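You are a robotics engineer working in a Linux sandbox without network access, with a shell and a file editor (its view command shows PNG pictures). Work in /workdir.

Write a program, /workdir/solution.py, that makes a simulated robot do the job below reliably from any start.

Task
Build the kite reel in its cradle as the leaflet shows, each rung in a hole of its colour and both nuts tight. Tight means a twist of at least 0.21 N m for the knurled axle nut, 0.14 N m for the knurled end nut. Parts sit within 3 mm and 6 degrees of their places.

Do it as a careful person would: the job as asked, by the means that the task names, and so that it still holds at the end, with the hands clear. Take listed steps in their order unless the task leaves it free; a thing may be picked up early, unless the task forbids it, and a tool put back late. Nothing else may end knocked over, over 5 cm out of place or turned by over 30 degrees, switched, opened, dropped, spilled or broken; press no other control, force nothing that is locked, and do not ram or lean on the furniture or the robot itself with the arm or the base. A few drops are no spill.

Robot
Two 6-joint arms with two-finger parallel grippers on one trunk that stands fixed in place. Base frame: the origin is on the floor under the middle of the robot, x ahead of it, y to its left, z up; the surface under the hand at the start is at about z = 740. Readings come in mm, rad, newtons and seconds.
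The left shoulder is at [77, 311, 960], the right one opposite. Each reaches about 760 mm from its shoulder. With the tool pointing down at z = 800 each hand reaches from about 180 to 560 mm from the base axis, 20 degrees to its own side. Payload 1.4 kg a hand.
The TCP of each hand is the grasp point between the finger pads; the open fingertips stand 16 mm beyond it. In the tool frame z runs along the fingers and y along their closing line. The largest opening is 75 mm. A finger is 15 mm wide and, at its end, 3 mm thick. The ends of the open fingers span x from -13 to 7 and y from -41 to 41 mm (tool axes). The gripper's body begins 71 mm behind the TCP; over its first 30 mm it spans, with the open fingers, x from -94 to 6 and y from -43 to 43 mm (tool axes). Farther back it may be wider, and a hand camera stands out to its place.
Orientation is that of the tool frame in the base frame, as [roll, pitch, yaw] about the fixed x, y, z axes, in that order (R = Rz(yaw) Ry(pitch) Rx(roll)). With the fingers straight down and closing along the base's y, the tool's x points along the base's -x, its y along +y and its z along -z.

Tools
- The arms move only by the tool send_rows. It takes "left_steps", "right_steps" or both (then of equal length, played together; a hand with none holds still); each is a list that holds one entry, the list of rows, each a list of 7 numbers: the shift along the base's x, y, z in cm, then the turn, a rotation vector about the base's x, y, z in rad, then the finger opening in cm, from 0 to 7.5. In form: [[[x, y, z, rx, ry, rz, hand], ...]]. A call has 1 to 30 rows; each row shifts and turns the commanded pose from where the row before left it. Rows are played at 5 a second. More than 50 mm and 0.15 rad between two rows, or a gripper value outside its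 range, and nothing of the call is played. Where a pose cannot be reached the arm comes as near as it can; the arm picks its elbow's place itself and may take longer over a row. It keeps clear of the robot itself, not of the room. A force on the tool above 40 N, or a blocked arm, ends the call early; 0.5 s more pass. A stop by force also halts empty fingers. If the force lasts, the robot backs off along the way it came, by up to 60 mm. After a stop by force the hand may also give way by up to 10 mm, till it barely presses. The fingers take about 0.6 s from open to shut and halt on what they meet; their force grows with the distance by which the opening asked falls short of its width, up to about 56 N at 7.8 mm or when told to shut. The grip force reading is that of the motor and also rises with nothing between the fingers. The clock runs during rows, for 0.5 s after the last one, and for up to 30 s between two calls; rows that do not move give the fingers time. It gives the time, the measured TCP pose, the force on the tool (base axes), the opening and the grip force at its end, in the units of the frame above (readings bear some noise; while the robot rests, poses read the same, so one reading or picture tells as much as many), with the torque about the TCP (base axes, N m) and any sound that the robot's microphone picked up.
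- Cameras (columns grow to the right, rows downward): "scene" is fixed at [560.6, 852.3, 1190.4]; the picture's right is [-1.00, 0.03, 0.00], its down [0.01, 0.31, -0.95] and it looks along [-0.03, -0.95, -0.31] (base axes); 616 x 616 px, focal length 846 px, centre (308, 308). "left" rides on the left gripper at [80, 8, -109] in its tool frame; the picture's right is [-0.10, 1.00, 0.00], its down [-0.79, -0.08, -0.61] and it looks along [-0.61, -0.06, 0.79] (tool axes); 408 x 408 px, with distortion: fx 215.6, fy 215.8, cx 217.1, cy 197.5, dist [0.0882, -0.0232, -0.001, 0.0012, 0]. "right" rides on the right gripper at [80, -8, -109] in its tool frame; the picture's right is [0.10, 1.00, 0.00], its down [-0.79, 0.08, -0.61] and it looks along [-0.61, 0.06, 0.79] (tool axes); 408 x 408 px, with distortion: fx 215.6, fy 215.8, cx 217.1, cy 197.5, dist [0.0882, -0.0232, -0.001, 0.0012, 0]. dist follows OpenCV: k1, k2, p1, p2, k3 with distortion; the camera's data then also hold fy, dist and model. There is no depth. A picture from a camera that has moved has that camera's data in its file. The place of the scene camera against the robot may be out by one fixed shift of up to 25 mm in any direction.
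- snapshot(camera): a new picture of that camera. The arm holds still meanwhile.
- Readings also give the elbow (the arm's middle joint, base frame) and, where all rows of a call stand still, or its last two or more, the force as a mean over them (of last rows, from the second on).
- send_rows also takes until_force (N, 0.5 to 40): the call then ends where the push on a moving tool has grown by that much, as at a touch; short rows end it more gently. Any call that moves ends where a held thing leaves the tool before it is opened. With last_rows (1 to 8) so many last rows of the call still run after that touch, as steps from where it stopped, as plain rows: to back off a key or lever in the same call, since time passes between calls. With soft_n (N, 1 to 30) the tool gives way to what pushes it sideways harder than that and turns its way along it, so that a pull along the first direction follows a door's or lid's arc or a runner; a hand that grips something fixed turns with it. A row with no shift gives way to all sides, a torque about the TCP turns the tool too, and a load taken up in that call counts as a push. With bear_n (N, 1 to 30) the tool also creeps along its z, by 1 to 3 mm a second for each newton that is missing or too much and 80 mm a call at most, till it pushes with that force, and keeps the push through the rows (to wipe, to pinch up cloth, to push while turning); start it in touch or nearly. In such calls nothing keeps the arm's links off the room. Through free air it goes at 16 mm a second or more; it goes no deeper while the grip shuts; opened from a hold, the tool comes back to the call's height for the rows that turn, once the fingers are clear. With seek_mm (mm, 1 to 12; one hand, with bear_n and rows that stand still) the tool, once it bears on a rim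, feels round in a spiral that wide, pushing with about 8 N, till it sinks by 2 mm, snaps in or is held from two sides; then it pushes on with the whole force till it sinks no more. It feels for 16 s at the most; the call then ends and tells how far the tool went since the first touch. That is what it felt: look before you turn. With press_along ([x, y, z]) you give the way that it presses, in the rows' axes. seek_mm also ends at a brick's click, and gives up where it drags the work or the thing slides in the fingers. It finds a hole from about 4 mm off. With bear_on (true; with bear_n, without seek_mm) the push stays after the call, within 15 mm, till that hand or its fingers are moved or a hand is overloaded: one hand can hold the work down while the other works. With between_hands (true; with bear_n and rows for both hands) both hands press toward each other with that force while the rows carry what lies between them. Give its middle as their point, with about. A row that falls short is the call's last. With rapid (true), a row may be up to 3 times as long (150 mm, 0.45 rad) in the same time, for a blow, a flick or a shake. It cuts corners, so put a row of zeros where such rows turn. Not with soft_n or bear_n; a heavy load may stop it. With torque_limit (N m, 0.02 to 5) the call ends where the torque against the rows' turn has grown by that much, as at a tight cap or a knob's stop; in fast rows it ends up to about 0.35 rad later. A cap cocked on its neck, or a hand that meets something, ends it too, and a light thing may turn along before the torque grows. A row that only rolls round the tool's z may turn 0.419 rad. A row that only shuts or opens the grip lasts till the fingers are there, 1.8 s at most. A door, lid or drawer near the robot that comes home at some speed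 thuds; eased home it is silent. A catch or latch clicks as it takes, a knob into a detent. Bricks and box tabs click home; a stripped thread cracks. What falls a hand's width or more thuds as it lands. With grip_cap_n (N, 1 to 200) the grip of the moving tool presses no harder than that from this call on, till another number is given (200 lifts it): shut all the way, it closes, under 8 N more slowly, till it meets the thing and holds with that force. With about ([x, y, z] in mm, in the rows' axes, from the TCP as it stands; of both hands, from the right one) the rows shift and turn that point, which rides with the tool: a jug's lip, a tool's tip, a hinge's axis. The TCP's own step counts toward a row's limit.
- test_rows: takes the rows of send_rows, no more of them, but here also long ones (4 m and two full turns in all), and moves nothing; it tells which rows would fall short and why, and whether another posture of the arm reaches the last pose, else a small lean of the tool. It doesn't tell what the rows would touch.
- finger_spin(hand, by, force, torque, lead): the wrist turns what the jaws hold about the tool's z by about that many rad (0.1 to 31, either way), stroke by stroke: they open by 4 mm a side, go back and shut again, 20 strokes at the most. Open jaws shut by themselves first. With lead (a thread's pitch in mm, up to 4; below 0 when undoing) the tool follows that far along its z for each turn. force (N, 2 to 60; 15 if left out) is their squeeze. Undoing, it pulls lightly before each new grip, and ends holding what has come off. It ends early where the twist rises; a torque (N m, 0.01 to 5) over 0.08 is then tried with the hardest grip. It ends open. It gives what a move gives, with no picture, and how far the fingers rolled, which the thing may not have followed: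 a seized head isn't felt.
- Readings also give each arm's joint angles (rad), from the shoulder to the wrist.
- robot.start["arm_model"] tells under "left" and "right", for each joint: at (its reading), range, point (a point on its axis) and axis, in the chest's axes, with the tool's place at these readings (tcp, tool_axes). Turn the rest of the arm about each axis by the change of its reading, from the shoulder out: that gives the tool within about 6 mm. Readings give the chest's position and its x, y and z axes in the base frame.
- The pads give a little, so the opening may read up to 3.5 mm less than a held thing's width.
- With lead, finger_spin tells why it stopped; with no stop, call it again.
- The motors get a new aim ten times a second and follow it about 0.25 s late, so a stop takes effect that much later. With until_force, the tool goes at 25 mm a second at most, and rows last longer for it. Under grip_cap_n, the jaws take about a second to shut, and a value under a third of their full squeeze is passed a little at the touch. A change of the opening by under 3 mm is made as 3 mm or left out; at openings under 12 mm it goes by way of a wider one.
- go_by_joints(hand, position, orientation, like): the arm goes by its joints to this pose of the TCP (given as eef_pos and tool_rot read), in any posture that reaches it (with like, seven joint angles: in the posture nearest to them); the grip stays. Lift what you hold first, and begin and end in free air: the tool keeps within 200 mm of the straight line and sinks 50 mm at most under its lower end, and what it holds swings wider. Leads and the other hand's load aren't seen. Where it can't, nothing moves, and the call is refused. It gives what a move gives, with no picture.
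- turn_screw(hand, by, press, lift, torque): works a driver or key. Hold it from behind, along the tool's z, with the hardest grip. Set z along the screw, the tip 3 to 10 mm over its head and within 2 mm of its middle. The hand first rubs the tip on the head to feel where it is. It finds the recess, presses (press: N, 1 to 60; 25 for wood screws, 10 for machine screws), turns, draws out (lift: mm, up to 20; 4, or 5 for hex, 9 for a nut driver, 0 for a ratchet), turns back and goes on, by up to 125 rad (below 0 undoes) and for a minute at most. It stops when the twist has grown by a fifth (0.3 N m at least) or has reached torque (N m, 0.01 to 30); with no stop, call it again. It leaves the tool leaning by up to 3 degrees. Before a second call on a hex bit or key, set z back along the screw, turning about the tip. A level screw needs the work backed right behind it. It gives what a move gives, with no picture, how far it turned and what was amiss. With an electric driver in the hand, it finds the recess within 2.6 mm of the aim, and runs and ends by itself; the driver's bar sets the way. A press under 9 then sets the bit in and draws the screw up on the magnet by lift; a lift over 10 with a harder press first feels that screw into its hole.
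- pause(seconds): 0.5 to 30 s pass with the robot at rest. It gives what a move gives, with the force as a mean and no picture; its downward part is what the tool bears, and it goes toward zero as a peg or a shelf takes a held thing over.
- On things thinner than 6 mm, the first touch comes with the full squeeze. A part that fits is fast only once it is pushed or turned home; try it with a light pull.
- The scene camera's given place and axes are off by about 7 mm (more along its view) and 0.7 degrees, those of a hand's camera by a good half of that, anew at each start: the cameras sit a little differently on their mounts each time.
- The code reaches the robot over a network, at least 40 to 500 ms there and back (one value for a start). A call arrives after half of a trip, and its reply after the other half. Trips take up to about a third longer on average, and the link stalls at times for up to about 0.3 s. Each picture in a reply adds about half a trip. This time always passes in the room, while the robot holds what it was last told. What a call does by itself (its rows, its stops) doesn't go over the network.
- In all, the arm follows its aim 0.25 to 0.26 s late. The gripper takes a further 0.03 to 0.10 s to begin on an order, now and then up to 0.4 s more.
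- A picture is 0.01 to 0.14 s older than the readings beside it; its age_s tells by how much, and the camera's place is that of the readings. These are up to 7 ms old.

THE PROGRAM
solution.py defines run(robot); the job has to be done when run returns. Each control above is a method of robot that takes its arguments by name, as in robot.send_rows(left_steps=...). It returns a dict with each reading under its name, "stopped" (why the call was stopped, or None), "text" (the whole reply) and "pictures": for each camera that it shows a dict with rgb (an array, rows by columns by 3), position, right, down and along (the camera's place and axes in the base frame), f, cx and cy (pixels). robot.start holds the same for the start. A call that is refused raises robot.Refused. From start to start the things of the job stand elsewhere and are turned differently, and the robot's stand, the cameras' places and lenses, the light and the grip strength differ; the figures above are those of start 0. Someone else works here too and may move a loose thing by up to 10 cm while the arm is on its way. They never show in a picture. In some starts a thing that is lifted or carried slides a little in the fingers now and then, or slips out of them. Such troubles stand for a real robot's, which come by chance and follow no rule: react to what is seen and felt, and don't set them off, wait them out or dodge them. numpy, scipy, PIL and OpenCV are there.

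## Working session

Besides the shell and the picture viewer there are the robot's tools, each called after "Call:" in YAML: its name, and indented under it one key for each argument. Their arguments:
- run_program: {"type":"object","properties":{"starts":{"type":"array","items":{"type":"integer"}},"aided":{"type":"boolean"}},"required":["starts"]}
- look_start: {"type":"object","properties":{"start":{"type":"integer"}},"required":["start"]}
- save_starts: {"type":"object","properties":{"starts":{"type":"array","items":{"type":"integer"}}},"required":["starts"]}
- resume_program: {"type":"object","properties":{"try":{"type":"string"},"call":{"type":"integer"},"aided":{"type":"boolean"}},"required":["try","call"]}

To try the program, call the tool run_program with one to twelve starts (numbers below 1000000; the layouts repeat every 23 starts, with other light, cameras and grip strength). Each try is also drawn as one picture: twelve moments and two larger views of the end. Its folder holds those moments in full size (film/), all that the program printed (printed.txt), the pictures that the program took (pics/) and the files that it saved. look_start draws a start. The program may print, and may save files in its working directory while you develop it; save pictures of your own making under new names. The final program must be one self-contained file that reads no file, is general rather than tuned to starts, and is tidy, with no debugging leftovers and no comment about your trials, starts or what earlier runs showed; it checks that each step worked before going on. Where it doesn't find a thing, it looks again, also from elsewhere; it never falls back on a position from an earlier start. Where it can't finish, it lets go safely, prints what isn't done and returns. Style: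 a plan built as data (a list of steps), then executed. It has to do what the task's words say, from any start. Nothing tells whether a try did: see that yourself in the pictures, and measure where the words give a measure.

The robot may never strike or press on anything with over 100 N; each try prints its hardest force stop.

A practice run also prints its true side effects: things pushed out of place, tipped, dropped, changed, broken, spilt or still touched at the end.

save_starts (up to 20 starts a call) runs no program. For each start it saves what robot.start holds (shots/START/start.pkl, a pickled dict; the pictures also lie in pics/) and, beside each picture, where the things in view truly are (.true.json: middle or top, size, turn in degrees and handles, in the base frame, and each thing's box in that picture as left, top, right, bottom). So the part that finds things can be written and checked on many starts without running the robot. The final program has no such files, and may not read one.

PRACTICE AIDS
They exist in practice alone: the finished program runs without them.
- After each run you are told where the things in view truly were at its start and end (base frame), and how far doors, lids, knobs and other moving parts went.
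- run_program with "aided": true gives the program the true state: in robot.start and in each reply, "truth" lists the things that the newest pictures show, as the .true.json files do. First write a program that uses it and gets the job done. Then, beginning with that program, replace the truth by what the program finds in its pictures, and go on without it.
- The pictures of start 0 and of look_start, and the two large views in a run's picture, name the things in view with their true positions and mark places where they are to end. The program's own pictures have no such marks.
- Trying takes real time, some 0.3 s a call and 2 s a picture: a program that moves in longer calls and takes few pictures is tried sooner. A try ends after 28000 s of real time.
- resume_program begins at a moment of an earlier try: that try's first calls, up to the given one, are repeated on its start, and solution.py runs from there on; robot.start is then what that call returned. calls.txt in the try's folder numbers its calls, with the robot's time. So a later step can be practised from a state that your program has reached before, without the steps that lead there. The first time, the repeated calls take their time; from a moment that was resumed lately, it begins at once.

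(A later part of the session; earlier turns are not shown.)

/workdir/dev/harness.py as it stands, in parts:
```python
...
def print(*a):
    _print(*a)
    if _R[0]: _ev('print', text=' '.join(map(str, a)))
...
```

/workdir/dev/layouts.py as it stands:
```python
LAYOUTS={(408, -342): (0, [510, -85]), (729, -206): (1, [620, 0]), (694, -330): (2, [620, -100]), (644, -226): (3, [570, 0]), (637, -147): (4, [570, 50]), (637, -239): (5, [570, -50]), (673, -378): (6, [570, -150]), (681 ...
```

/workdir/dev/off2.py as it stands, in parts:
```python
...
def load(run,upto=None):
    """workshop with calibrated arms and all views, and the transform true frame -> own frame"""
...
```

```bash
cd /workdir; cat src/40_find*; cat dev/harness.py 2>/dev/null | head -150; ls dev tools; cat tools/build.sh
```

```text
# ----------------------------------------------------------------------------
# Finding parts
# ----------------------------------------------------------------------------
def lowest(kind, pose):
    """How far a part reaches below its middle."""
    return kind.height / 2 * abs(pose[2, 2]) + kind.drums[0].radius * np.sin(tilt_of(pose))


def patches(view, kind, level):
    """For each patch of the kind's paint and size: where it lies on that level, and the way it stretches."""
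    painted, light = view.paint(kind.paint) > 0.5, view.colour[..., 1] / view.model.wood[1]
    masks = [cv2.morphologyEx(mask.astype(np.uint8), cv2.MORPH_OPEN, np.ones((3, 3), np.uint8))
             for mask in [painted] + [painted & (light > floor) for floor in (0.75, 1.0) if kind is HUB]]
    body, found = kind.drums[0], []
    sizes = np.array([np.pi * body.radius**2, 2 * body.radius * (body.high - body.low)])
    for contour in (c for mask in masks for c in cv2.findContours(mask, cv2.RETR_LIST, cv2.CHAIN_APPROX_NONE)[0]):
        if 8 < len(contour) < 700:
            rim = view.on_level(contour[:, 0].astype(float), level)[:, :2]
            m = cv2.moments(cv2.convexHull(rim.astype(np.float32)))
            spot = np.array([m["m10"], m["m01"], level * m["m00"]]) / max(m["m00"], 1e-6)
            steep = -unit(spot - place(view.camera))[2]
            if steep > 0.25 and 0.3 * sizes.min() < m["m00"] * steep < 1.6 * sizes.sum():
                found.append((*spot, 0.5 * np.arctan2(2 * m["mu11"], m["mu20"] - m["mu02"])))
    return found


def guesses(kind, views, level, wanted):
    """Spots at which views show a patch, the best attested first, each with the way the patch stretches."""
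    found = [(*patch, k) for k, view in enumerate(views) for patch in patches(view, kind, level) if wanted(np.array(patch[:3]))]
    found = np.array(found).reshape(-1, 5)
    near = norm(found[:, None, :2] - found[:, :2], axis=-1) < 6 + 0.1 * kind.height + 0.2 * kind.drums[0].radius
    onlookers = 3 + sum(view.shows(found[:, :3]) & (unit(place(view.camera) - found[:, :3])[:, 2] > 0.4) for view in views)
    while near.any():
        votes = np.array([len(set(found[row, 4])) for row in near])
        group = near[(votes * (votes > 1) / onlookers).argmax()].copy()
        if votes.max() < 2:
            return
        yield found[group, :3].mean(0), np.angle(np.exp(2j * found[group, 3]).sum()) / 2
        near[group], near[:, group] = False, False


def best_views(views, kind, pose, screens, count):
    """Near views that show most of a part, taken from places well apart."""
    points = carry(pose, kind.skin[::max(1, len(kind.skin) // 24)])
    rays = np.array([place(pose) - place(view.camera) for view in views])
    merit = np.array([view.shows(points, screens).mean() ** 2 for view in views]) * (1 - 2 * unit(rays)[:, 2]) / norm(rays, axis=1)
    chosen = []
    while len(chosen) < count and merit.max() > 3e-4:
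        chosen.append(views[merit.argmax()])
        merit *= np.clip(norm(unit(rays) - unit(rays[merit.argmax()]), axis=1) / 0.4, 0, 1) ** 0.5
    return chosen


def agreement(subject):
    """The share of a fitted outline that found an edge, each view counting by the root of its points."""
    weight = np.sqrt(subject.support[:, 0])
    return weight @ subject.support[:, 1] / (weight.sum() + 1.5)


def turned_to_holes(pose, views):
    """The top cheek's pose, spun so that its holes lie on the darkest spots."""
    spins = pose @ turn(Z, rad(np.arange(0, 45, 1.5)))
    holes = carry(spins, HOLES - [0, 0, 2])
    light = sum(lookup(view.colour, view.project(holes)).sum((1, 2)) for view in views)
    return spins[light.argmin()]


def examine(kind, poses, views, screens):
    """Fits a part from each of the poses; returns the best agreement and the part, or 0 and None."""
    views = best_views(views, kind, poses[0], screens, 4)
    best = (0.0, None)
    for pose in poses if views else ():
        subject = Subject(kind.drums, pose, leeway(4, 3, 8 if kind.height < 20 else 4), screens)
        fit_poses(views, [subject], anchored=False)
        if kind is CHEEK:
            subject = Subject(kind.drums, turned_to_holes(subject.pose, views), leeway(2, 2, 2, 2), screens, (0,))
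            fit_poses(views, [subject], anchored=False)
        best = max(best, (agreement(subject), Part(kind, subject.pose)), key=lambda entry: entry[0])
        if best[0] < 0.25 and tilt_of(pose) < 0.1:
            break
    return best


def bed_of(part):
    """The nearest of the levels that such a part usually stands on."""
    levels = BENCH + np.array(part.kind.rests)
    return levels[np.abs(levels + part.kind.height / 2 - part.pose[2, 3]).argmin()]


def bedded(part):
    """The part, put exactly upright on its bed if it is nearly so."""
    z = bed_of(part) + part.kind.height / 2
    if tilt_of(part.pose) < rad(9) and abs(z - part.pose[2, 3]) < 4 + part.kind.height / 20:
        part.pose = shift(*place(part.pose)[:2], z) @ turn(Z, yaw_of(part.pose))
    return part


def stances(kind):
    """For each way a part may lie: the level of its middle and its turns for a patch that stretches along x."""
    leans = [shift(0, 0, 4) @ turn(Z, a) @ turn(Y, rad(28)) for a in rad(np.arange(0, 360, 60)) if kind in (AXLE_NUT, END_NUT)]
    for rest in kind.rests:
        yield BENCH + rest + kind.height / 2, [np.eye(4)] + leans
    if kind.height > 0.45 * kind.width and kind is not CHEEK:
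        headings = (0, 90) if kind.reversible else (0, 90, 180, 270)
        yield BENCH + kind.radius, [turn(Z, a) @ turn(Y, np.pi / 2) for a in rad(headings)]


def apart(a, b):
    """Whether two parts can both be there."""
    return norm(place(a.pose) - place(b.pose)) > 0.8 * (a.kind.radius + b.kind.radius) * (1 - 0.5 * tilt_of(a.pose) / np.pi)


def find(kind, count, views, wanted, screens, known):
    """Up to that many parts of a kind that the views agree on, the surest first. Known poses are tried before others."""
    found, sure = [], 0.45 if kind.height > 60 or kind is CHEEK else 0.62
    least = sure if kind in (STEEL, NYLON) else 0.7 * sure
    tries = ([shift(spot) @ turn(Z, stretch) @ pose for pose in turns] for level, turns in stances(kind)
             for spot, stretch in islice(guesses(kind, views, level, wanted), 3 * count + 6))
    for poses in chain(([pose] for pose in known), tries):
        score, part = examine(kind, poses, views, screens)
        if score > least and wanted(place(part.pose)) and part.pose[2, 3] - lowest(kind, part.pose) > BENCH - 5:
            rivals = [entry for entry in found if not apart(part, entry[1])]
            if all(score > other for other, _ in rivals):
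                found = sorted([entry for entry in found if entry not in rivals] + [(score, part)], key=lambda entry: -entry[0])
        if sum(score > sure for score, _ in found) >= count:
            break
    return [bedded(part) for _, part in found[:count]]


# ----------------------------------------------------------------------------
# The bench from above
# ----------------------------------------------------------------------------
CELL = 4.0
GRID = shift(*np.meshgrid(np.arange(200, 950, CELL), np.arange(-520, 760, CELL), indexing="ij"), BENCH + 8)[..., :3, 3]
CRADLE_HALF = 89.0
WORK_RADIUS = 480.0


def blot(radius):
    return cv2.getStructuringElement(cv2.MORPH_ELLIPSE, (2 * int(radius / CELL) + 1,) * 2)


class BenchMap:
    """Where the boards lie and where the bench is bare. Boards far from the reel belong to another job."""

    def __init__(self, views, disc):
        total = np.zeros(GRID.shape[:2] + (5,))
        for view in views:
            seen = view.shows(GRID.reshape(-1, 3)).reshape(GRID.shape[:2])
            rays = place(view.camera) - GRID[seen]
            layers = np.dstack([view.colour / view.model.wood, view.paint("board")]).astype(np.float32)
            values = np.c_[lookup(layers, view.project(GRID[seen])), np.ones(len(rays))]
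            total[seen] += values * (rays[:, 2] ** 3 / norm(rays, axis=1) ** 5)[:, None]
        mean = total[..., :4] / np.maximum(total[..., 4:], 1e-12)
        local = carry(inverse(disc), GRID)[..., :2]
        cradle = np.abs(local).max(-1) < CRADLE_HALF
        mask = ((mean[..., 3] > 0.22) & (np.abs(local).max(-1) > CRADLE_HALF + 6)).astype(np.uint8)
        self.ours, self.theirs = np.zeros((2,) + cradle.shape, np.uint8)
        contours, nesting = cv2.findContours(mask, cv2.RETR_CCOMP, cv2.CHAIN_APPROX_NONE)
        cv2.fillPoly(mask, [c for c, inner in zip(contours, nesting[0, :, 3] >= 0) if inner and cv2.contourArea(c) * CELL**2 < 3500], 1)
        mask = cv2.morphologyEx(mask, cv2.MORPH_OPEN, np.ones((5, 5), np.uint8))
        for contour in cv2.findContours(mask, cv2.RETR_EXTERNAL, cv2.CHAIN_APPROX_NONE)[0]:
            column, row = contour[:, 0].mean(0).astype(int)
            if min(cv2.minAreaRect(contour)[1]) * CELL > 32:
                cv2.fillPoly(self.ours if norm(local[row, column]) < 400 else self.theirs, [cv2.convexHull(contour)], 1)
        self.cradle, self.reel = cradle, place(disc)
        shade = np.log(mean[..., :3] + 0.06)
        shade -= np.median(shade[(norm(local, axis=-1) < 250) & ~cradle & (self.ours == 0)], axis=0)
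        self.bare = (np.abs(shade[..., 1]) < 0.45) & (np.abs(shade - shade[..., 1:2]).max(-1) < 0.14)

    def note_under(self, parts):
        """The bench is bare under loose parts and their shadows."""
        for part in parts:
            self.bare |= norm((GRID - place(part.pose))[..., :2], axis=-1) < part.kind.radius + 12 + 0.15 * part.kind.height

    def room(self, parts):
        """For each cell of the grid, how far the bare bench round the cradle reaches from it."""
        _, areas = cv2.connectedComponents((self.bare & ~self.cradle & (self.ours + self.theirs == 0)).astype(np.uint8))
        beside = areas[cv2.dilate(self.cradle.astype(np.uint8), blot(40)) > 0]
        room = CELL * cv2.distanceTransform(np.isin(areas, beside[beside > 0]).astype(np.uint8), cv2.DIST_L2, 5)
        for part in parts:
            extent = max(part.kind.radius, part.kind.height / 2 * np.sin(tilt_of(part.pose)))
            room = np.minimum(room, norm((GRID - place(part.pose))[..., :2], axis=-1) - extent)
        return room

    def wanted(self, spot):
        """Whether a part of this job can lie there."""
        row, column = np.clip(np.round((spot - GRID[0, 0])[:2] / CELL).astype(int), 0, np.array(GRID.shape[:2]) - 1)
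        return 60 < norm((spot - self.reel)[:2]) < WORK_RADIUS and not self.theirs[row, column]

    def points(self, parts):
        """Obstacles: our boards with room for pegs and sockets except round flat parts, and what stands on the others."""
        def dots(mask, every):
            inner = cv2.erode(mask, blot(4)) > 0
            inner[::every, ::every] = False
            return GRID[(mask > 0) & ~inner]

        boards = dots(self.ours, 2)
        near_flat = np.zeros(len(boards), bool)
        for part in (part for part in parts if part.kind.height < 20):
            near_flat |= norm((boards - place(part.pose))[:, :2], axis=-1) < part.kind.radius + 31
        others = dots(self.theirs, 4)[::2]
        behind = others[others[:, 0] > self.reel[0]]
        return np.vstack([boards, boards[~near_flat] + [0, 0, 17], dots(self.cradle.astype(np.uint8), 3) + [0, 0, 5],
                          *(others + [0, 0, z] for z in range(0, 100, 18)), *(behind[::2] + [0, 0, z] for z in range(115, 420, 30))])


# ---- dev harness (not part of the final program) ----
import pickle as _pk, time as _tm, traceback as _tb, os as _os, json as _js, sys as _sys, copy as _cp, functools as _ft
_EV = []; _CK = {}; _R = [None]
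class _Rec:
    def __init__(s, robot, n=0):
        s._r = robot; s.start = robot.start; s.Refused = robot.Refused; s.log = {n: ('start', {}, s.strip(robot.start))}; s.n = n
    def strip(s, rep):
        d = {k: v for k, v in rep.items() if k != 'text' or rep.get('stopped') or 'icrophone' in v or 'ound' in v or 'out of reach' in v}
        if 'pictures' in d: d['pictures'] = {c: dict(p, rgb=cv2.imencode('.png', np.asarray(p['rgb']))[1]) for c, p in d['pictures'].items()}
        return d
    def __getattr__(s, name):
        if name.startswith('__'): raise AttributeError(name)
        def call(**kw):
            rep = getattr(s._r, name)(**kw); s.n += 1
            s.log[s.n] = (name, kw, s.strip(rep))
            if 'text' in s.log[s.n][2]: _ev('text', text=rep['text'])
            return rep
        return call
def _ev(what, **kw): _EV.append(dict(kw, what=what, n=_R[0].n))
def _name(drums):
    return 'rings' if drums is RINGS else 'axle' if drums is AXLE else next((k.name for k in KIT if k.drums is drums), '?')
def _wrap(owner, name, after):
    f = owner[name] if isinstance(owner, dict) else getattr(owner, name)
    @_ft.wraps(f)
    def g(*a, **k):
        n0 = _R[0].n if _R[0] else 0
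        try: r = f(*a, **k)
        except Exception as e:
            _ev('raise', fn=name, text=repr(e), n0=n0); raise
        after(r, n0, *a, **k); return r
    if isinstance(owner, dict): owner[name] = g
    else: setattr(owner, name, g)
def _looked(v, n0, arm): v.n = _R[0].n; _ev('view', hand=arm.hand, gap=v.gap, slack=v.slack)
_wrap(Arm, 'look', _looked)
_print = print
def print(*a):
    _print(*a)
    if _R[0]: _ev('print', text=' '.join(map(str, a)))
_fit = fit_poses
def fit_poses(views, subjects, anchored=True):
    before = [s.pose for s in subjects]; _fit(views, subjects, anchored)
    if _sys._getframe(1).f_code.co_name != 'examine': _ev('fit', fn=_sys._getframe(1).f_code.co_name, views=[v.n for v in views], anchored=anchored, subjects=[
        dict(name=_name(s.drums), before=b, pose=s.pose, spread=s.spread, search=s.search, support=s.support, score=agreement(s), screens=[(x.corners.astype('f4'), x.faces.astype('f4')) for x in s.screens]) for s, b in zip(subjects, before)])
_G = globals()
_wrap(_G, 'lower', lambda r, n0, arm, goal, snags: _ev('lower', left=r, n0=n0, goal=goal, snags=snags, hand=arm.hand))
_wrap(_G, 'work_in', lambda r, n0, *a: _ev('work_in', left=r))
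_wrap(_G, 'take', lambda r, n0, shop, c: _ev('take', n0=n0, hand=c.arm.hand, name=c.part.kind.name, gap=c.arm.gap, grasp=c.arm.grasp, cost=c.cost, pose=c.part.pose, grip=c.grip))
_wrap(_G, 'sits', lambda r, n0, *a, **k: _ev('sits', ok=r))
_wrap(_G, 'is_home', lambda r, n0, *a: _ev('home', ok=r))
_wrap(_G, 'tighten', lambda r, n0, *a: _ev('tighten', ok=r, n0=n0))
_wring = wring; _PROBED = set()
def wring(arm, nut, stroke, thread, firm):
    if nut.kind.name not in _PROBED and _CFG.get('probe'): _PROBED.add(nut.kind.name); _ev('probe', stopped=_wring(arm, nut, stroke, thread, True))
    return _wring(arm, nut, stroke, thread, firm)
_wrap(_G, 'watch', lambda r, n0, *a: _ev('watch', n0=n0))
_wrap(_G, 'drag', lambda r, n0, shop, w: _ev('drag', n0=n0, tools=w.tools, pull=w.pull, name=w.part.kind.name, hand=w.arm.hand))
_wrap(_G, 'insert', lambda r, n0, *a: _ev('insert', n0=n0))
_wrap(_G, 'bring_near', lambda r, n0, shop, part, s: _ev('bring', n0=n0, name=part.kind.name))
_wrap(Workshop, 'find_again', lambda r, n0, shop, part: _ev('found', n0=n0, was=part.pose, parts=[(p.kind.name, p.pose) for p in shop.loose(part.kind)]))
_wrap(_G, 'put', lambda r, n0, *a: _ev('put', n0=n0))
_wrap(_G, 'set_down', lambda r, n0, *a: _ev('set_down', n0=n0))
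_wrap(Workshop, 'take_stock', lambda r, n0, shop: _ev('stock', n0=n0, parts=[(p.kind.name, p.pose, p.fitted) for p in shop.parts], missing=[k.name for k in shop.missing()]))
def _state(shop):
    return dict(disc=shop.disc, bench=vars(shop.bench), parts=[(p.kind.name, p.pose, p.fitted) for p in shop.parts],
                arms={a.hand: dict(errors=a.model.errors, wood=a.model.wood, mount=a.model.read_mount, slack=a.slack, opening=a.opening) for a in shop.arms})
def _restore(robot, st):
    shop = Workshop.__new__(Workshop); shop.arms = []; shop.views = []; shop.unseen = []; shop.disc = st['disc']
    shop.bench = BenchMap.__new__(BenchMap); vars(shop.bench).update(st['bench'])
    if 'room' in st['bench']: shop.bench.bare = vars(shop.bench).pop('room') > 0
    shop.parts = [Part({k.name: k for k in KIT}[n], p, fitted=f) for n, p, f in st['parts']]
    for h in ('right', 'left'):
        a = Arm.__new__(Arm); d = st['arms'][h]; a.robot, a.hand, a.model, a.load, a.grasp, a.slack, a.opening = robot, h, ArmModel(h), None, None, d['slack'], d['opening']
        a.model.read_mount, a.model.wood = d['mount'], d['wood']; a.model.set(d['errors']); a.note(robot.start); a.sync(); shop.arms.append(a)
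    return shop
_carry_out = carry_out; _CFG = {}; _PLAN = []
class _Stop(Exception): pass
def carry_out(shop, step):
    _PLAN[:] = _PLAN or [str(s) for s in make_plan(shop.disc)]; k = _PLAN.index(str(step)) - 1
    _CK[k] = (_R[0].n, _state(shop)); _ev('step', k=k, name=str(step))
    if k >= _CFG.get('until', 99): raise _Stop()
    if k in _CFG.get('skip', ()): return
    if _CFG.get('once'): 
        try: return step.do(shop)
        except Trouble as e: print('TROUBLE', step, e); raise _Stop()
    return _carry_out(shop, step)
_run = run
def run(robot):
    _CFG.update(_js.load(open('/workdir/dev/cfg.json'))); t = _tm.process_time()
    try:
        if 'resume' in _CFG:
            n, st = _pk.load(open('/workdir/runs/%s/ckpt.pkl' % _CFG['resume'], 'rb'))[_CFG['from']]
            _R[0] = rec = _Rec(robot, n); shop = _restore(rec, st); _PLAN[:] = map(str, make_plan(_pk.load(open('/workdir/runs/%s/ckpt.pkl' % _CFG['resume'], 'rb'))[0][1]['disc']))
            if 'exec' in _CFG: exec(open(_CFG['exec']).read(), dict(_G, shop=shop, robot=rec))
            for step in make_plan(_pk.load(open('/workdir/runs/%s/ckpt.pkl' % _CFG['resume'], 'rb'))[0][1]['disc'])[_CFG['from'] + 1:]: carry_out(shop, step)
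        else:
            _R[0] = rec = _Rec(robot); _run(rec)
    except _Stop: pass
    except Exception: print(_tb.format_exc()[-900:])
    print('calls', rec.n, 'cpu %.0f' % (_tm.process_time() - t), 'last step', max(_CK, default=None))
    _pk.dump(rec.log, open('log.pkl', 'wb')); _pk.dump(_EV, open('ev.pkl', 'wb')); _pk.dump(_CK, open('ckpt.pkl', 'wb'))
dev:
brief.py
cam.py
cfg.json
e1.py
e2.py
e3.py
e4.py
e5.py
e6.py
e7.py
e8.py
ev.py
exp_common.py
fake.py
fit0.py
fit1.py
fit2.py
fit3.py
fitfinger.py
harness.py
kin.py
layouts.py
lib.py
mech.py
off.py
off2.py
r1.py
state.py
synth.py
truecradle.pkl
truecradle.py
x1.py
x2.py

tools:
build.sh
ed.py
mont.py
reach.py
tab.py
#!/bin/sh
cd /workdir; cat src/[0-9]*.py > solution.py
for f in "$@"; do cat dev/$f.py >> solution.py; done
python -m pyflakes solution.py 2>/dev/null | grep -v 'imported but\|redefinition' ; python -c "compile(open('solution.py').read(),'s','exec')"; wc -l solution.py
```

```bash
cd /workdir; cat dev/ev.py dev/state.py dev/brief.py; ls runs | tail -15; nproc
```

```text
import glob,pickle,sys,time,os,json
for f in sorted(glob.glob('/workdir/src/[0-9]*.py')): exec(compile(open(f).read(),f,'exec'))
np.set_printoptions(linewidth=220,suppress=True,precision=1)
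from PIL import Image, ImageDraw
exec(open('/workdir/dev/layouts.py').read())
KN={k.name:k for k in KIT}
TN={'knurled axle nut':'axle nut','knurled end nut':'end nut'}
class Fake:
    def __init__(s,start): s.start=start
class Run:
    def __init__(s,name):
        d=glob.glob(f'/workdir/runs/{name}*')[0]; s.name=os.path.basename(d); s.start=int(s.name.split('start')[1].split('_')[0])
        s.log=pickle.load(open(d+'/log.pkl','rb')); s.ev=pickle.load(open(d+'/ev.pkl','rb')); s.ck=pickle.load(open(d+'/ckpt.pkl','rb'))
        s.st=s.ck[min(s.ck)][1]; s.disc=s.st['disc']; s.model={}
        for h,a in s.st['arms'].items():
            m=s.model[h]=ArmModel(h); m.read_mount,m.wood=a['mount'],a['wood']; m.set(a['errors'])
        s.vinfo={e['n']:e for e in s.ev if e['what']=='view'}
        lay=s.start%23; xy=[v[1] for v in LAYOUTS.values() if v[0]==lay][0]
        t=shift(xy[0],xy[1],DISC_TOP)@turn(Z,rad(-45) if lay==0 else 0); t=t@turn(Z,np.round(rotation_between(t,s.disc)[2]/(np.pi/2))*np.pi/2)
        s.G=s.disc@inverse(t)
    def view(s,n):
        i=s.vinfo[n]; p=dict(s.log[n][2]['pictures'][i['hand']]); p['rgb']=cv2.imdecode(p['rgb'],1)
        v=View(p,s.model[i['hand']],i['hand'],i['gap'],i['slack']); v.rgb=p['rgb']; v.n=n; v.truth=s.log[n][2].get('truth') or []; return v
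    def truth(s,ns,name,near):
        T=[t for n in ns for t in s.log[n][2].get('truth') or [] if TN.get(t['name'],t['name'])==name]
        if not T: return None
        t=min(T,key=lambda t:norm(carry(s.G,np.array([t['centre']],float))[0]-near)); return dict(t,at=carry(s.G,np.array([t['centre']],float))[0])
    def subjects(s,e,after=False):
        return [Subject({'rings':RINGS,'axle':AXLE,'?':SLEEVED_AXLE}.get(u['name']) or KN[u['name']].drums,u['pose' if after else 'before'],u['spread'] if np.ndim(u['spread'])==2 else np.diag(u['spread']),[Solid(c,f.astype(float)) for c,f in u['screens']],u.get('search',(9,))) for u in e['subjects']]
    def tool(s,n,h):
        while h+'_eef_pos' not in s.log[n][2]: n-=1
        r=s.log[n][2]; T=shift(r[h+'_eef_pos']); T[:3,:3]=Rotation.from_euler('xyz',r[h+'_tool_rot']).as_matrix(); m=s.model[h]; return m.tool(m.true_joints(T))
    def crops(s,e,half=60,size=300,subjects=None):
        S=subjects or s.subjects(e,True); ims=[]
        for n in e['views']:
            v=s.view(n); marks=[(v.project(carry(u.pose,Trace(v,u.drums,u.pose,[*u.screens,*(b for o in S if o is not u for b in o.solids)]).points)),c) for u,c in zip(S,[(255,0,255),(0,255,255)])]
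            ims.append(crop(v,v.project(place(S[0].pose)-[0,0,10]),half,marks,size,'%s %d'%(s.name[9:],n)))
        return ims
def crop(v,centre,half,marks=(),size=300,label='',gamma=0.75):
    c=np.round(centre).astype(int); k=size/(2*half)
    im=Image.fromarray(v.rgb).crop((c[0]-half,c[1]-half,c[0]+half,c[1]+half)).resize((size,size),Image.BICUBIC).point(lambda x:int(255*(x/255)**gamma)); d=ImageDraw.Draw(im)
    for P,col in marks:
        for p in (np.reshape(P,(-1,2))+0.5-c+half)*k: d.rectangle([p[0]-.5,p[1]-.5,p[0]+.5,p[1]+.5],fill=col)
    d.text((2,2),label,fill=(255,255,0)); return im
def sheet(ims,cols,out='/tmp/m.png'):
    w,h=ims[0].size; S=Image.new('RGB',(w*cols,h*((len(ims)+cols-1)//cols)))
    for i,m in enumerate(ims): S.paste(m,(w*(i%cols),h*(i//cols)))
    S.save(out)
def f1(v): return '('+','.join('%.1f'%x for x in v)+')'
def show(r,k0=0,k1=99,detail=True):
    k=-1; line=''
    for e in r.ev:
        w=e['what']
        if w=='step':
            k=e['k']
            if line: print(line)
            line='%d@%d %s:'%(k,e['n'],e['name'].replace('fit the ','')) if k0<=k<=k1 else ''
        if not k0<=k<=k1: continue
        if w=='fit':
            u=e['subjects'][0]; t=r.truth(e['views'],u['name'],place(u['pose']))
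            if e['fn'] in('line_up','locate_load'):
                m=e['subjects'][1]; loc=place(inverse(m['pose'])@u['pose']@shift(0,0,-KN[u['name']].height/2))[:2]
                tgt=HOLES[norm(HOLES[:,:2]-loc,axis=1).argmin(),:2] if m['name']=='rings' else 0
                line+=' L%.2f/%.2f m%.1f t%.0f'%(u['score'],m['score'],norm(loc-tgt),np.degrees(tilt_of(u['pose'])))+('/%d'%t['tilt'] if t else '')+(' e'+f1(place(u['pose'])-t['at']) if t and detail else '')
            else: line+=' %s%.2f'%(e['fn'][0].upper(),u['score'])+(f1(place(u['pose'])-t['at']) if t and detail else '')+(' dz%.1f t%.0f'%(u['pose'][2,3]-u['before'][2,3],np.degrees(tilt_of(u['pose']))) if e['fn']=='sits' else '')
        elif w=='take': line+=' |%s gap%.1f|'%(e['hand'][0],e['gap'])
        elif w=='lower': line+=' v%.1f'%e['left']
        elif w=='home': line+=' HOME' if e['ok'] else ' nothome'
        elif w=='sits': line+='' if e['ok'] else ' NOTSIT'
        elif w=='work_in': line+=' W%.1f'%e['left']
        elif w=='raise': line+=' !!%s@%d:%s'%(e['fn'],e['n'],e['text'][:70])
        elif w=='text': line+=' TEXT@%d[%s]'%(e['n'],' '.join(l for l in e['text'].split('\n') if 'ound' in l or 'icrophone' in l or 'stopped' in l)[:110])
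        elif w=='stock': line+=' STOCK@%d%s'%(e['n'],e['missing'])
        elif w in('set_down','drag'): line+=' %s@%d'%(w.upper(),e['n'])
    if line: print(line)
if __name__=='__main__':
    a=sys.argv; show(Run(a[1]),int(a[2]) if len(a)>2 else 0,int(a[3]) if len(a)>3 else 99,len(a)<=4)
# restores the workshop of a logged run at a call number, with the load in hand
__name__='x'; _argv=sys.argv if 'sys' in dir() else None
exec(open('/workdir/dev/ev.py').read())
H=open('/workdir/dev/harness.py').read(); exec(H[H.index('def _restore'):H.index('_carry_out = carry_out')])
def state(name,n):
    r=Run(name); k=max(k for k in r.ck if r.ck[k][0]<=n); m=n
    while 'left_eef_pos' not in r.log[m][2]: m-=1
    shop=_restore(Fake(r.log[m][2]),r.ck[k][1])
    T=[e for e in r.ev if e['what']=='take' and r.ck[k][0]<=e['n']<=n]
    if T:
        e=T[-1]; a=[a for a in shop.arms if a.hand==e['hand']][0]
        a.load=min((p for p in shop.parts if p.kind.name==e['name']),key=lambda p:norm(place(p.pose)-place(e['pose']))); a.grasp=e['grasp']
    return r,shop,make_plan(r.disc)[k+1]
def surveys(name):
    """yields (run, shop with the survey's views and fitted parts, event) for each take_stock of a run"""
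    r=Run(name); prev=0
    for e in r.ev:
        if e['what'] in('raise','step'): prev=e['n']
        if e['what']=='stock':
            ks=[k for k in r.ck if r.ck[k][0]<=e['n0']]; k=max(ks) if ks else 0; m=e['n']
            while 'left_eef_pos' not in r.log[m][2]: m-=1
            shop=_restore(Fake(r.log[m][2]),r.ck[k][1])
            for a in shop.arms: a.model=r.model[a.hand]
            shop.views=[r.view(n) for n in r.vinfo if prev<n<=e['n0']]
            shop.parts=[Part(KN[n],p,f) for n,p,f in e['parts']]
            yield r,shop,e
def true_start(r):
    T={}
    for c in ['scene','left','right']:
        for t in json.load(open(f'/workdir/shots/{r.start%23}/pics/000_{c}.true.json'))['things']: T[(t['name'],tuple(t['centre']))]=dict(t,name=TN.get(t['name'],t['name']),at=carry(r.G,np.array([t['centre']],float))[0])
    return list(T.values())
ALL=[d.split('/')[-2] for d in sorted(glob.glob('/workdir/runs/02[14]*/ev.pkl'))]
__name__='x'; exec(open('/workdir/dev/ev.py').read())
def brief(name):
    r=Run(name); out=[]
    for e in r.ev:
        w=e['what']
        if w=='step': out.append(' %d:'%e['k']); looks=set()
        elif not out: continue
        elif w=='take': out.append(e['hand'][0])
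        elif w=='fit' and e['fn']=='locate_load' and e['views'][0] not in looks: looks.add(e['views'][0]); out.append('.')
        elif w=='lower' and e['left']>1.1: out.append('%d'%round(e['left'])+',')
        elif w=='home': out.append('' if e['ok'] else 'X')
        elif w=='sits': out.append('' if e['ok'] else '[NOSIT]')
        elif w=='raise': out.append('[%s@%d]'%(e['fn'],e['n']))
        elif w in('drag','set_down','found'): out.append('<%s>'%w)
        elif w=='probe': out.append('p%d'%e['stopped'])
        elif w=='stock': out.append('[stock]')
    print(name[4:],'L%d'%(r.start%23),''.join(out))
for pat in sys.argv[1:]:
    for d in sorted(glob.glob('/workdir/runs/%s*/ev.pkl'%pat)): brief(d.split('/')[-2])
024_start61
025_start49
026_start59
027_start71
027_start73
027_start75
027_start78
027_start79
027_start80
027_start83
027_start87
027_start88
027_start89
027_start90
027_start91
2
```

```bash
cd /workdir; cat runs/027_start75/printed.txt; cat runs/027_start80/printed.txt; python - <<'E'
import pickle
for s in (75,80):
    log=pickle.load(open(f'runs/027_start{s}/log.pkl','rb'))
    for n,(name,kw,rep) in log.items():
        if 'text' in rep and 'out of reach' in rep['text']:
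            print(s,n,name,rep['text'][:900])
E
```

```text
Could not fit the green rung in hole 7 yet: the right arm was held back by its reach or by the other arm.
Could not fit the green rung in hole 7 yet: the right arm has no clear way.
Could not fit the green rung in hole 7 yet: the right arm has no clear way.
Could not fit the green rung in hole 7 yet: the right arm has no clear way.
Could not fit the green rung in hole 7 yet: the right arm has no clear way.
Stopped: 5 tries to fit the green rung in hole 7 failed. Not done: fit the green rung in hole 7; fit the red rung in hole 0; fit the top cheek; fit the steel washer; fit the axle nut; tighten the axle nut; fit the finger guard; fit the rubber sleeve; fit the nylon washer; fit the end nut; tighten the end nut.
calls 340 cpu 51 last step 7
Could not fit the red rung in hole 6 yet: the left arm was held back by its reach or by the other arm.
Could not fit the red rung in hole 6 yet: the left arm has no clear way.
Could not fit the red rung in hole 6 yet: the left arm has no clear way.
Could not fit the red rung in hole 6 yet: the left arm has no clear way.
Could not fit the red rung in hole 6 yet: the left arm has no clear way.
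Stopped: 5 tries to fit the red rung in hole 6 failed. Not done: fit the red rung in hole 6; fit the red rung in hole 2; fit the green rung in hole 7; fit the green rung in hole 1; fit the red rung in hole 0; fit the top cheek; fit the steel washer; fit the axle nut; tighten the axle nut; fit the finger guard; fit the rubber sleeve; fit the nylon washer; fit the end nut; tighten the end nut.
calls 233 cpu 46 last step 4
75 340 send_rows clock: 673.4
left_eef_pos: [574.7, -29.4, 866.2]
left_tool_rot: [-2.669, 0.833, 2.608]
left_force: [-1.4, 0.4, -0.1]
left_mean force: [-1.17, 0.66, 0.29]
left_moment: [0.0, -0.02, 0.0]
left_finger_gap: 0.0
left_finger_force: 40.7
left_joint angles: [0.433, 0.96, 0.0, 1.096, 0.293, 1.025, -0.08]
left_elbow: [274.0, 200.8, 1111.0]
right_eef_pos: [526.3, -104.7, 852.6]
right_tool_rot: [3.094, 1.225, -2.931]
right_force: [-0.8, 0.0, 2.0]
right_mean force: [-0.99, -0.28, 1.4]
right_moment: [0.0, 0.0, 0.02]
right_finger_gap: 25.8
right_finger_force: 0.0
right_joint angles: [0.447, 0.545, 0.0, 2.251, -0.876, 1.747, 0.08]
right_elbow: [201.0, -232.1, 1185.9]
right hand out of reach, approached as far as the arm can: row 1 (row 1: the arm can't take that pose from this posture; short by 0.0 mm and 0.122 rad)
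right joints allow a turn about the tool's z of: [1.92, -2.094]
chest position: [0.1, 0.0
80 232 send_rows clock: 554.2
left_eef_pos: [610.2, 93.2, 861.5]
left_tool_rot: [3.14, 1.258, 2.767]
left_force: [0.2, -0.1, -0.1]
left_mean force: [-0.01, 0.58, 0.74]
left_moment: [-0.02, -0.05, 0.0]
left_finger_gap: 25.5
left_finger_force: 0.1
left_joint angles: [0.356, 0.728, 0.0, 1.876, -0.723, 1.553, -0.005]
left_elbow: [244.0, 232.0, 1157.0]
left hand out of reach, approached as far as the arm can: row 1 (row 1: the arm can't take that pose from this posture; short by 0.0 mm and 0.122 rad)
right_eef_pos: [556.6, 32.5, 879.8]
right_tool_rot: [-3.042, 1.068, -1.868]
right_force: [0.1, 0.1, 1.0]
right_mean force: [-0.4, 0.09, 0.05]
right_moment: [-0.01, 0.02, -0.04]
right_finger_gap: 0.0
right_finger_force: 43.6
right_joint angles: [0.457, 0.785, 0.0, 1.459, -0.051, 0.967, -0.442]
right_elbow: [245.1, -208.8, 1146.9]
left joints allow a turn about the tool's z of: [1.92, -2.094]
chest position: [-0.0,
```

```bash
cd /workdir; python - <<'E'
import pickle, numpy as np
np.set_printoptions(linewidth=200,suppress=True,precision=3)
for s,N in ((75,340),(80,232)):
    log=pickle.load(open(f'runs/027_start{s}/log.pkl','rb'))
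    for n in range(N-9,N+2):
        if n not in log: continue
        name,kw,rep=log[n]
        print(s,n,name,{k:(np.array(v[0]) if 'steps' in k else v) for k,v in kw.items()})
        h='right' if s==75 else 'left'
        if h+'_eef_pos' in rep: print('   ',rep[h+'_eef_pos'],rep[h+'_tool_rot'],rep[h+'_joint angles'],rep[h+'_force'],rep['stopped'])
        if 'text' in rep: print(rep['text'][-700:])
E
```

```text
75 331 send_rows {'right_steps': array([[-0.059,  0.405,  0.26 ,  0.   ,  0.   ,  0.003,  0.   ]])}
    [522.6, -104.6, 871.2] [3.133, 1.105, -2.883] [0.443, 0.44, 0.0, 2.166, -0.564, 1.728, 0.084] [0.7, 0.8, -1.5] None
75 332 send_rows {'right_steps': array([[-0.011,  0.027, -0.297,  0.001,  0.   ,  0.   ,  0.   ],
       [-0.009,  0.028, -0.294,  0.001,  0.   ,  0.   ,  0.   ],
       [ 0.   ,  0.   ,  0.   ,  0.   ,  0.   ,  0.   ,  0.   ]])}
    [522.2, -103.6, 866.0] [3.135, 1.105, -2.88] [0.447, 0.454, 0.0, 2.171, -0.581, 1.73, 0.084] [-0.5, 0.3, 1.6] None
75 333 send_rows {'right_steps': array([[ 0.006, -0.017, -0.438, -0.   ,  0.   , -0.   ,  0.   ],
       [ 0.069, -0.162, -0.436, -0.   , -0.   , -0.003,  0.   ]])}
    [524.0, -105.7, 857.8] [3.135, 1.106, -2.883] [0.442, 0.482, 0.0, 2.175, -0.616, 1.728, 0.084] [-0.5, -0.7, 1.9] None
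75 334 send_rows {'right_steps': array([[-0.001, -0.   , -0.401, -0.   ,  0.   ,  0.   ,  0.   ]])}
    [525.8, -104.8, 857.4] [3.131, 1.119, -2.889] [0.442, 0.492, 0.0, 2.176, -0.639, 1.73, 0.084] [-4.0, -1.3, 6.2] None
75 335 send_rows {'right_steps': array([[ 0.001,  0.001,  0.54 ,  0.   , -0.   , -0.   ,  0.   ]])}
    [524.0, -104.6, 858.8] [3.133, 1.112, -2.885] [0.443, 0.482, 0.0, 2.176, -0.621, 1.73, 0.084] [1.1, 0.9, -0.9] None
75 336 send_rows {'right_steps': array([[0., 0., 0., 0., 0., 0., 0.],
       [0., 0., 0., 0., 0., 0., 0.],
       [0., 0., 0., 0., 0., 0., 0.]]), 'bear_n': 5, 'seek_mm': 4, 'press_along': [0, 0, -1]}
    [525.3, -104.9, 849.8] [3.096, 1.218, -2.925] [0.447, 0.548, 0.0, 2.253, -0.873, 1.742, 0.08] [0.7, 0.1, 7.7] None
75 337 send_rows {'right_steps': array([[-0.002, -0.001, -0.003, -0.   ,  0.   , -0.   ,  0.   ],
       [ 0.   ,  0.   ,  0.   ,  0.   ,  0.   ,  0.   ,  0.   ]])}
    [525.3, -105.0, 849.7] [3.096, 1.218, -2.925] [0.447, 0.548, 0.0, 2.253, -0.873, 1.742, 0.08] [-1.2, 1.0, 7.8] None
75 338 snapshot {'camera': 'right'}
75 339 snapshot {'camera': 'left'}
75 340 send_rows {'right_steps': array([[0.  , 0.  , 0.  , 0.  , 0.  , 0.  , 2.55]])}
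    [526.3, -104.7, 852.6] [3.094, 1.225, -2.931] [0.447, 0.545, 0.0, 2.251, -0.876, 1.747, 0.08] [-0.8, 0.0, 2.0] None
6, 0.293, 1.025, -0.08]
left_elbow: [274.0, 200.8, 1111.0]
right_eef_pos: [526.3, -104.7, 852.6]
right_tool_rot: [3.094, 1.225, -2.931]
right_force: [-0.8, 0.0, 2.0]
right_mean force: [-0.99, -0.28, 1.4]
right_moment: [0.0, 0.0, 0.02]
right_finger_gap: 25.8
right_finger_force: 0.0
right_joint angles: [0.447, 0.545, 0.0, 2.251, -0.876, 1.747, 0.08]
right_elbow: [201.0, -232.1, 1185.9]
right hand out of reach, approached as far as the arm can: row 1 (row 1: the arm can't take that pose from this posture; short by 0.0 mm and 0.122 rad)
right joints allow a turn about the tool's z of: [1.92, -2.094]
chest position: [0.1, 0.0, 960.1]
chest axes: [[1.0, 0.0, 0.0], [0.0, 1.0, 0.0], [0.0, 0.0, 1.0]]
80 223 send_rows {'left_steps': array([[ 0.203,  0.212, -0.005,  0.   ,  0.   ,  0.003,  0.   ]])}
    [610.9, 96.4, 878.2] [-3.122, 1.117, 2.782] [0.346, 0.668, 0.0, 1.749, -0.393, 1.538, -0.007] [-1.6, 0.3, 1.0] None
80 224 send_rows {'left_steps': array([[ 0.029, -0.001, -0.26 ,  0.001,  0.   ,  0.001,  0.   ],
       [ 0.037, -0.004, -0.25 ,  0.   , -0.   ,  0.001,  0.   ],
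       [ 0.   ,  0.   ,  0.   ,  0.   ,  0.   ,  0.   ,  0.   ]])}
    [611.8, 96.4, 872.3] [-3.123, 1.113, 2.782] [0.346, 0.684, 0.0, 1.749, -0.403, 1.538, -0.007] [-1.0, 0.2, 0.0] None
80 225 send_rows {'left_steps': array([[-0.005, -0.002, -0.365,  0.   ,  0.   , -0.   ,  0.   ],
       [ 0.002, -0.005, -0.354, -0.   ,  0.   , -0.   ,  0.   ]])}
    [612.1, 95.7, 867.1] [-3.122, 1.117, 2.782] [0.346, 0.698, 0.0, 1.751, -0.422, 1.538, -0.007] [1.8, -1.3, 0.1] None
80 226 send_rows {'left_steps': array([[-0.005,  0.002, -0.396,  0.   ,  0.   , -0.   ,  0.   ]])}
    [612.9, 95.7, 865.3] [-3.122, 1.124, 2.782] [0.346, 0.705, 0.0, 1.756, -0.442, 1.539, -0.007] [-1.8, 0.6, 3.2] None
80 227 send_rows {'left_steps': array([[ 0.006, -0.002,  0.529, -0.   , -0.   , -0.   ,  0.   ]])}
    [612.9, 96.0, 866.7] [-3.122, 1.12, 2.782] [0.346, 0.7, 0.0, 1.752, -0.433, 1.539, -0.007] [0.0, 1.6, -0.9] None
80 228 send_rows {'left_steps': array([[0., 0., 0., 0., 0., 0., 0.],
       [0., 0., 0., 0., 0., 0., 0.],
       [0., 0., 0., 0., 0., 0., 0.]]), 'bear_n': 5, 'seek_mm': 4, 'press_along': [0, 0, -1]}
    [608.7, 93.1, 858.2] [-3.133, 1.243, 2.775] [0.354, 0.73, 0.0, 1.873, -0.703, 1.55, -0.003] [4.3, -0.5, 3.1] None
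80 229 send_rows {'left_steps': array([[-0.007,  0.003, -0.013,  0.   ,  0.   , -0.   ,  0.   ],
       [ 0.   ,  0.   ,  0.   ,  0.   ,  0.   ,  0.   ,  0.   ]])}
    [608.7, 93.2, 858.1] [-3.133, 1.243, 2.775] [0.354, 0.73, 0.0, 1.873, -0.703, 1.55, -0.003] [4.3, -1.4, 3.8] None
80 230 snapshot {'camera': 'left'}
80 231 snapshot {'camera': 'right'}
80 232 send_rows {'left_steps': array([[0.  , 0.  , 0.  , 0.  , 0.  , 0.  , 2.55]])}
    [610.2, 93.2, 861.5] [3.14, 1.258, 2.767] [0.356, 0.728, 0.0, 1.876, -0.723, 1.553, -0.005] [0.2, -0.1, -0.1] None
.723, 1.553, -0.005]
left_elbow: [244.0, 232.0, 1157.0]
left hand out of reach, approached as far as the arm can: row 1 (row 1: the arm can't take that pose from this posture; short by 0.0 mm and 0.122 rad)
right_eef_pos: [556.6, 32.5, 879.8]
right_tool_rot: [-3.042, 1.068, -1.868]
right_force: [0.1, 0.1, 1.0]
right_mean force: [-0.4, 0.09, 0.05]
right_moment: [-0.01, 0.02, -0.04]
right_finger_gap: 0.0
right_finger_force: 43.6
right_joint angles: [0.457, 0.785, 0.0, 1.459, -0.051, 0.967, -0.442]
right_elbow: [245.1, -208.8, 1146.9]
left joints allow a turn about the tool's z of: [1.92, -2.094]
chest position: [-0.0, -0.0, 960.1]
chest axes: [[1.0, 0.0, 0.0], [0.0, 1.0, 0.0], [0.0, 0.0, 1.0]]
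80 233 send_rows {'right_steps': array([[ 0.209, -0.642,  0.163, -0.003,  0.007, -0.016,  0.   ],
       [ 0.268, -1.388,  0.469, -0.009,  0.02 , -0.037,  0.   ],
       [ 0.308, -2.195,  0.728, -0.014,  0.031, -0.058,  0.   ],
       [ 0.195, -2.896,  0.939, -0.018,  0.041, -0.076,  0.   ],
       [-0.08 , -3.469,  1.099, -0.02 ,  0.049, -0.091,  0.   ],
       [-0.5  , -3.887,  1.209, -0.02 ,  0.056, -0.104,  0.   ],
       [-1.03 , -4.126,  1.268, -0.02 ,  0.061, -0.114,  0.   ],
       [-0.809, -2.084,  0.64 , -0.01 ,  0.032, -0.061,  0.   ],
       [-0.809, -2.084,  0.64 , -0.01 ,  0.032, -0.061,  0.   ],
       [-1.1  , -2.007,  0.624, -0.009,  0.033, -0.063,  0.   ],
       [-1.1  , -2.007,  0.624, -0.009,  0.033, -0.063,  0.   ],
       [-1.357, -1.842,  0.59 , -0.008,  0.033, -0.063,  0.   ],
       [-1.357, -1.842,  0.59 , -0.008,  0.033, -0.063,  0.   ],
       [-1.553, -1.607,  0.542, -0.007,  0.033, -0.062,  0.   ],
       [-1.553, -1.607,  0.542, -0.007,  0.033, -0.062,  0.   ],
       [-3.336, -2.657,  0.966, -0.011,  0.063, -0.12 ,  0.   ],
       [-3.384, -2.069,  0.835, -0.009,  0.059, -0.112,  0.   ],
       [-3.247, -1.505,  0.698, -0.007,  0.054, -0.102,  0.   ],
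       [-2.938, -1.01 ,  0.562, -0.005,  0.047, -0.089,  0.   ],
       [-2.48 , -0.615,  0.431, -0.004,  0.039, -0.073,  0.   ],
       [-1.896, -0.33 ,  0.305, -0.003,  0.03 , -0.055,  0.   ],
       [-1.207, -0.149,  0.184, -0.002,  0.019, -0.035,  0.   ],
       [-0.423, -0.041,  0.063, -0.   ,  0.007, -0.012,  0.   ],
       [ 0.   ,  0.   ,  0.   ,  0.   ,  0.   ,  0.   ,  0.   ],
       [ 0.   ,  0.   ,  0.   ,  0.   ,  0.   ,  0.   ,  0.   ]])}
    [609.9, 93.1, 861.0] [-3.142, 1.257, 2.767] [0.356, 0.73, 0.0, 1.876, -0.721, 1.553, -0.005] [-0.1, 0.3, 0.5] None
```

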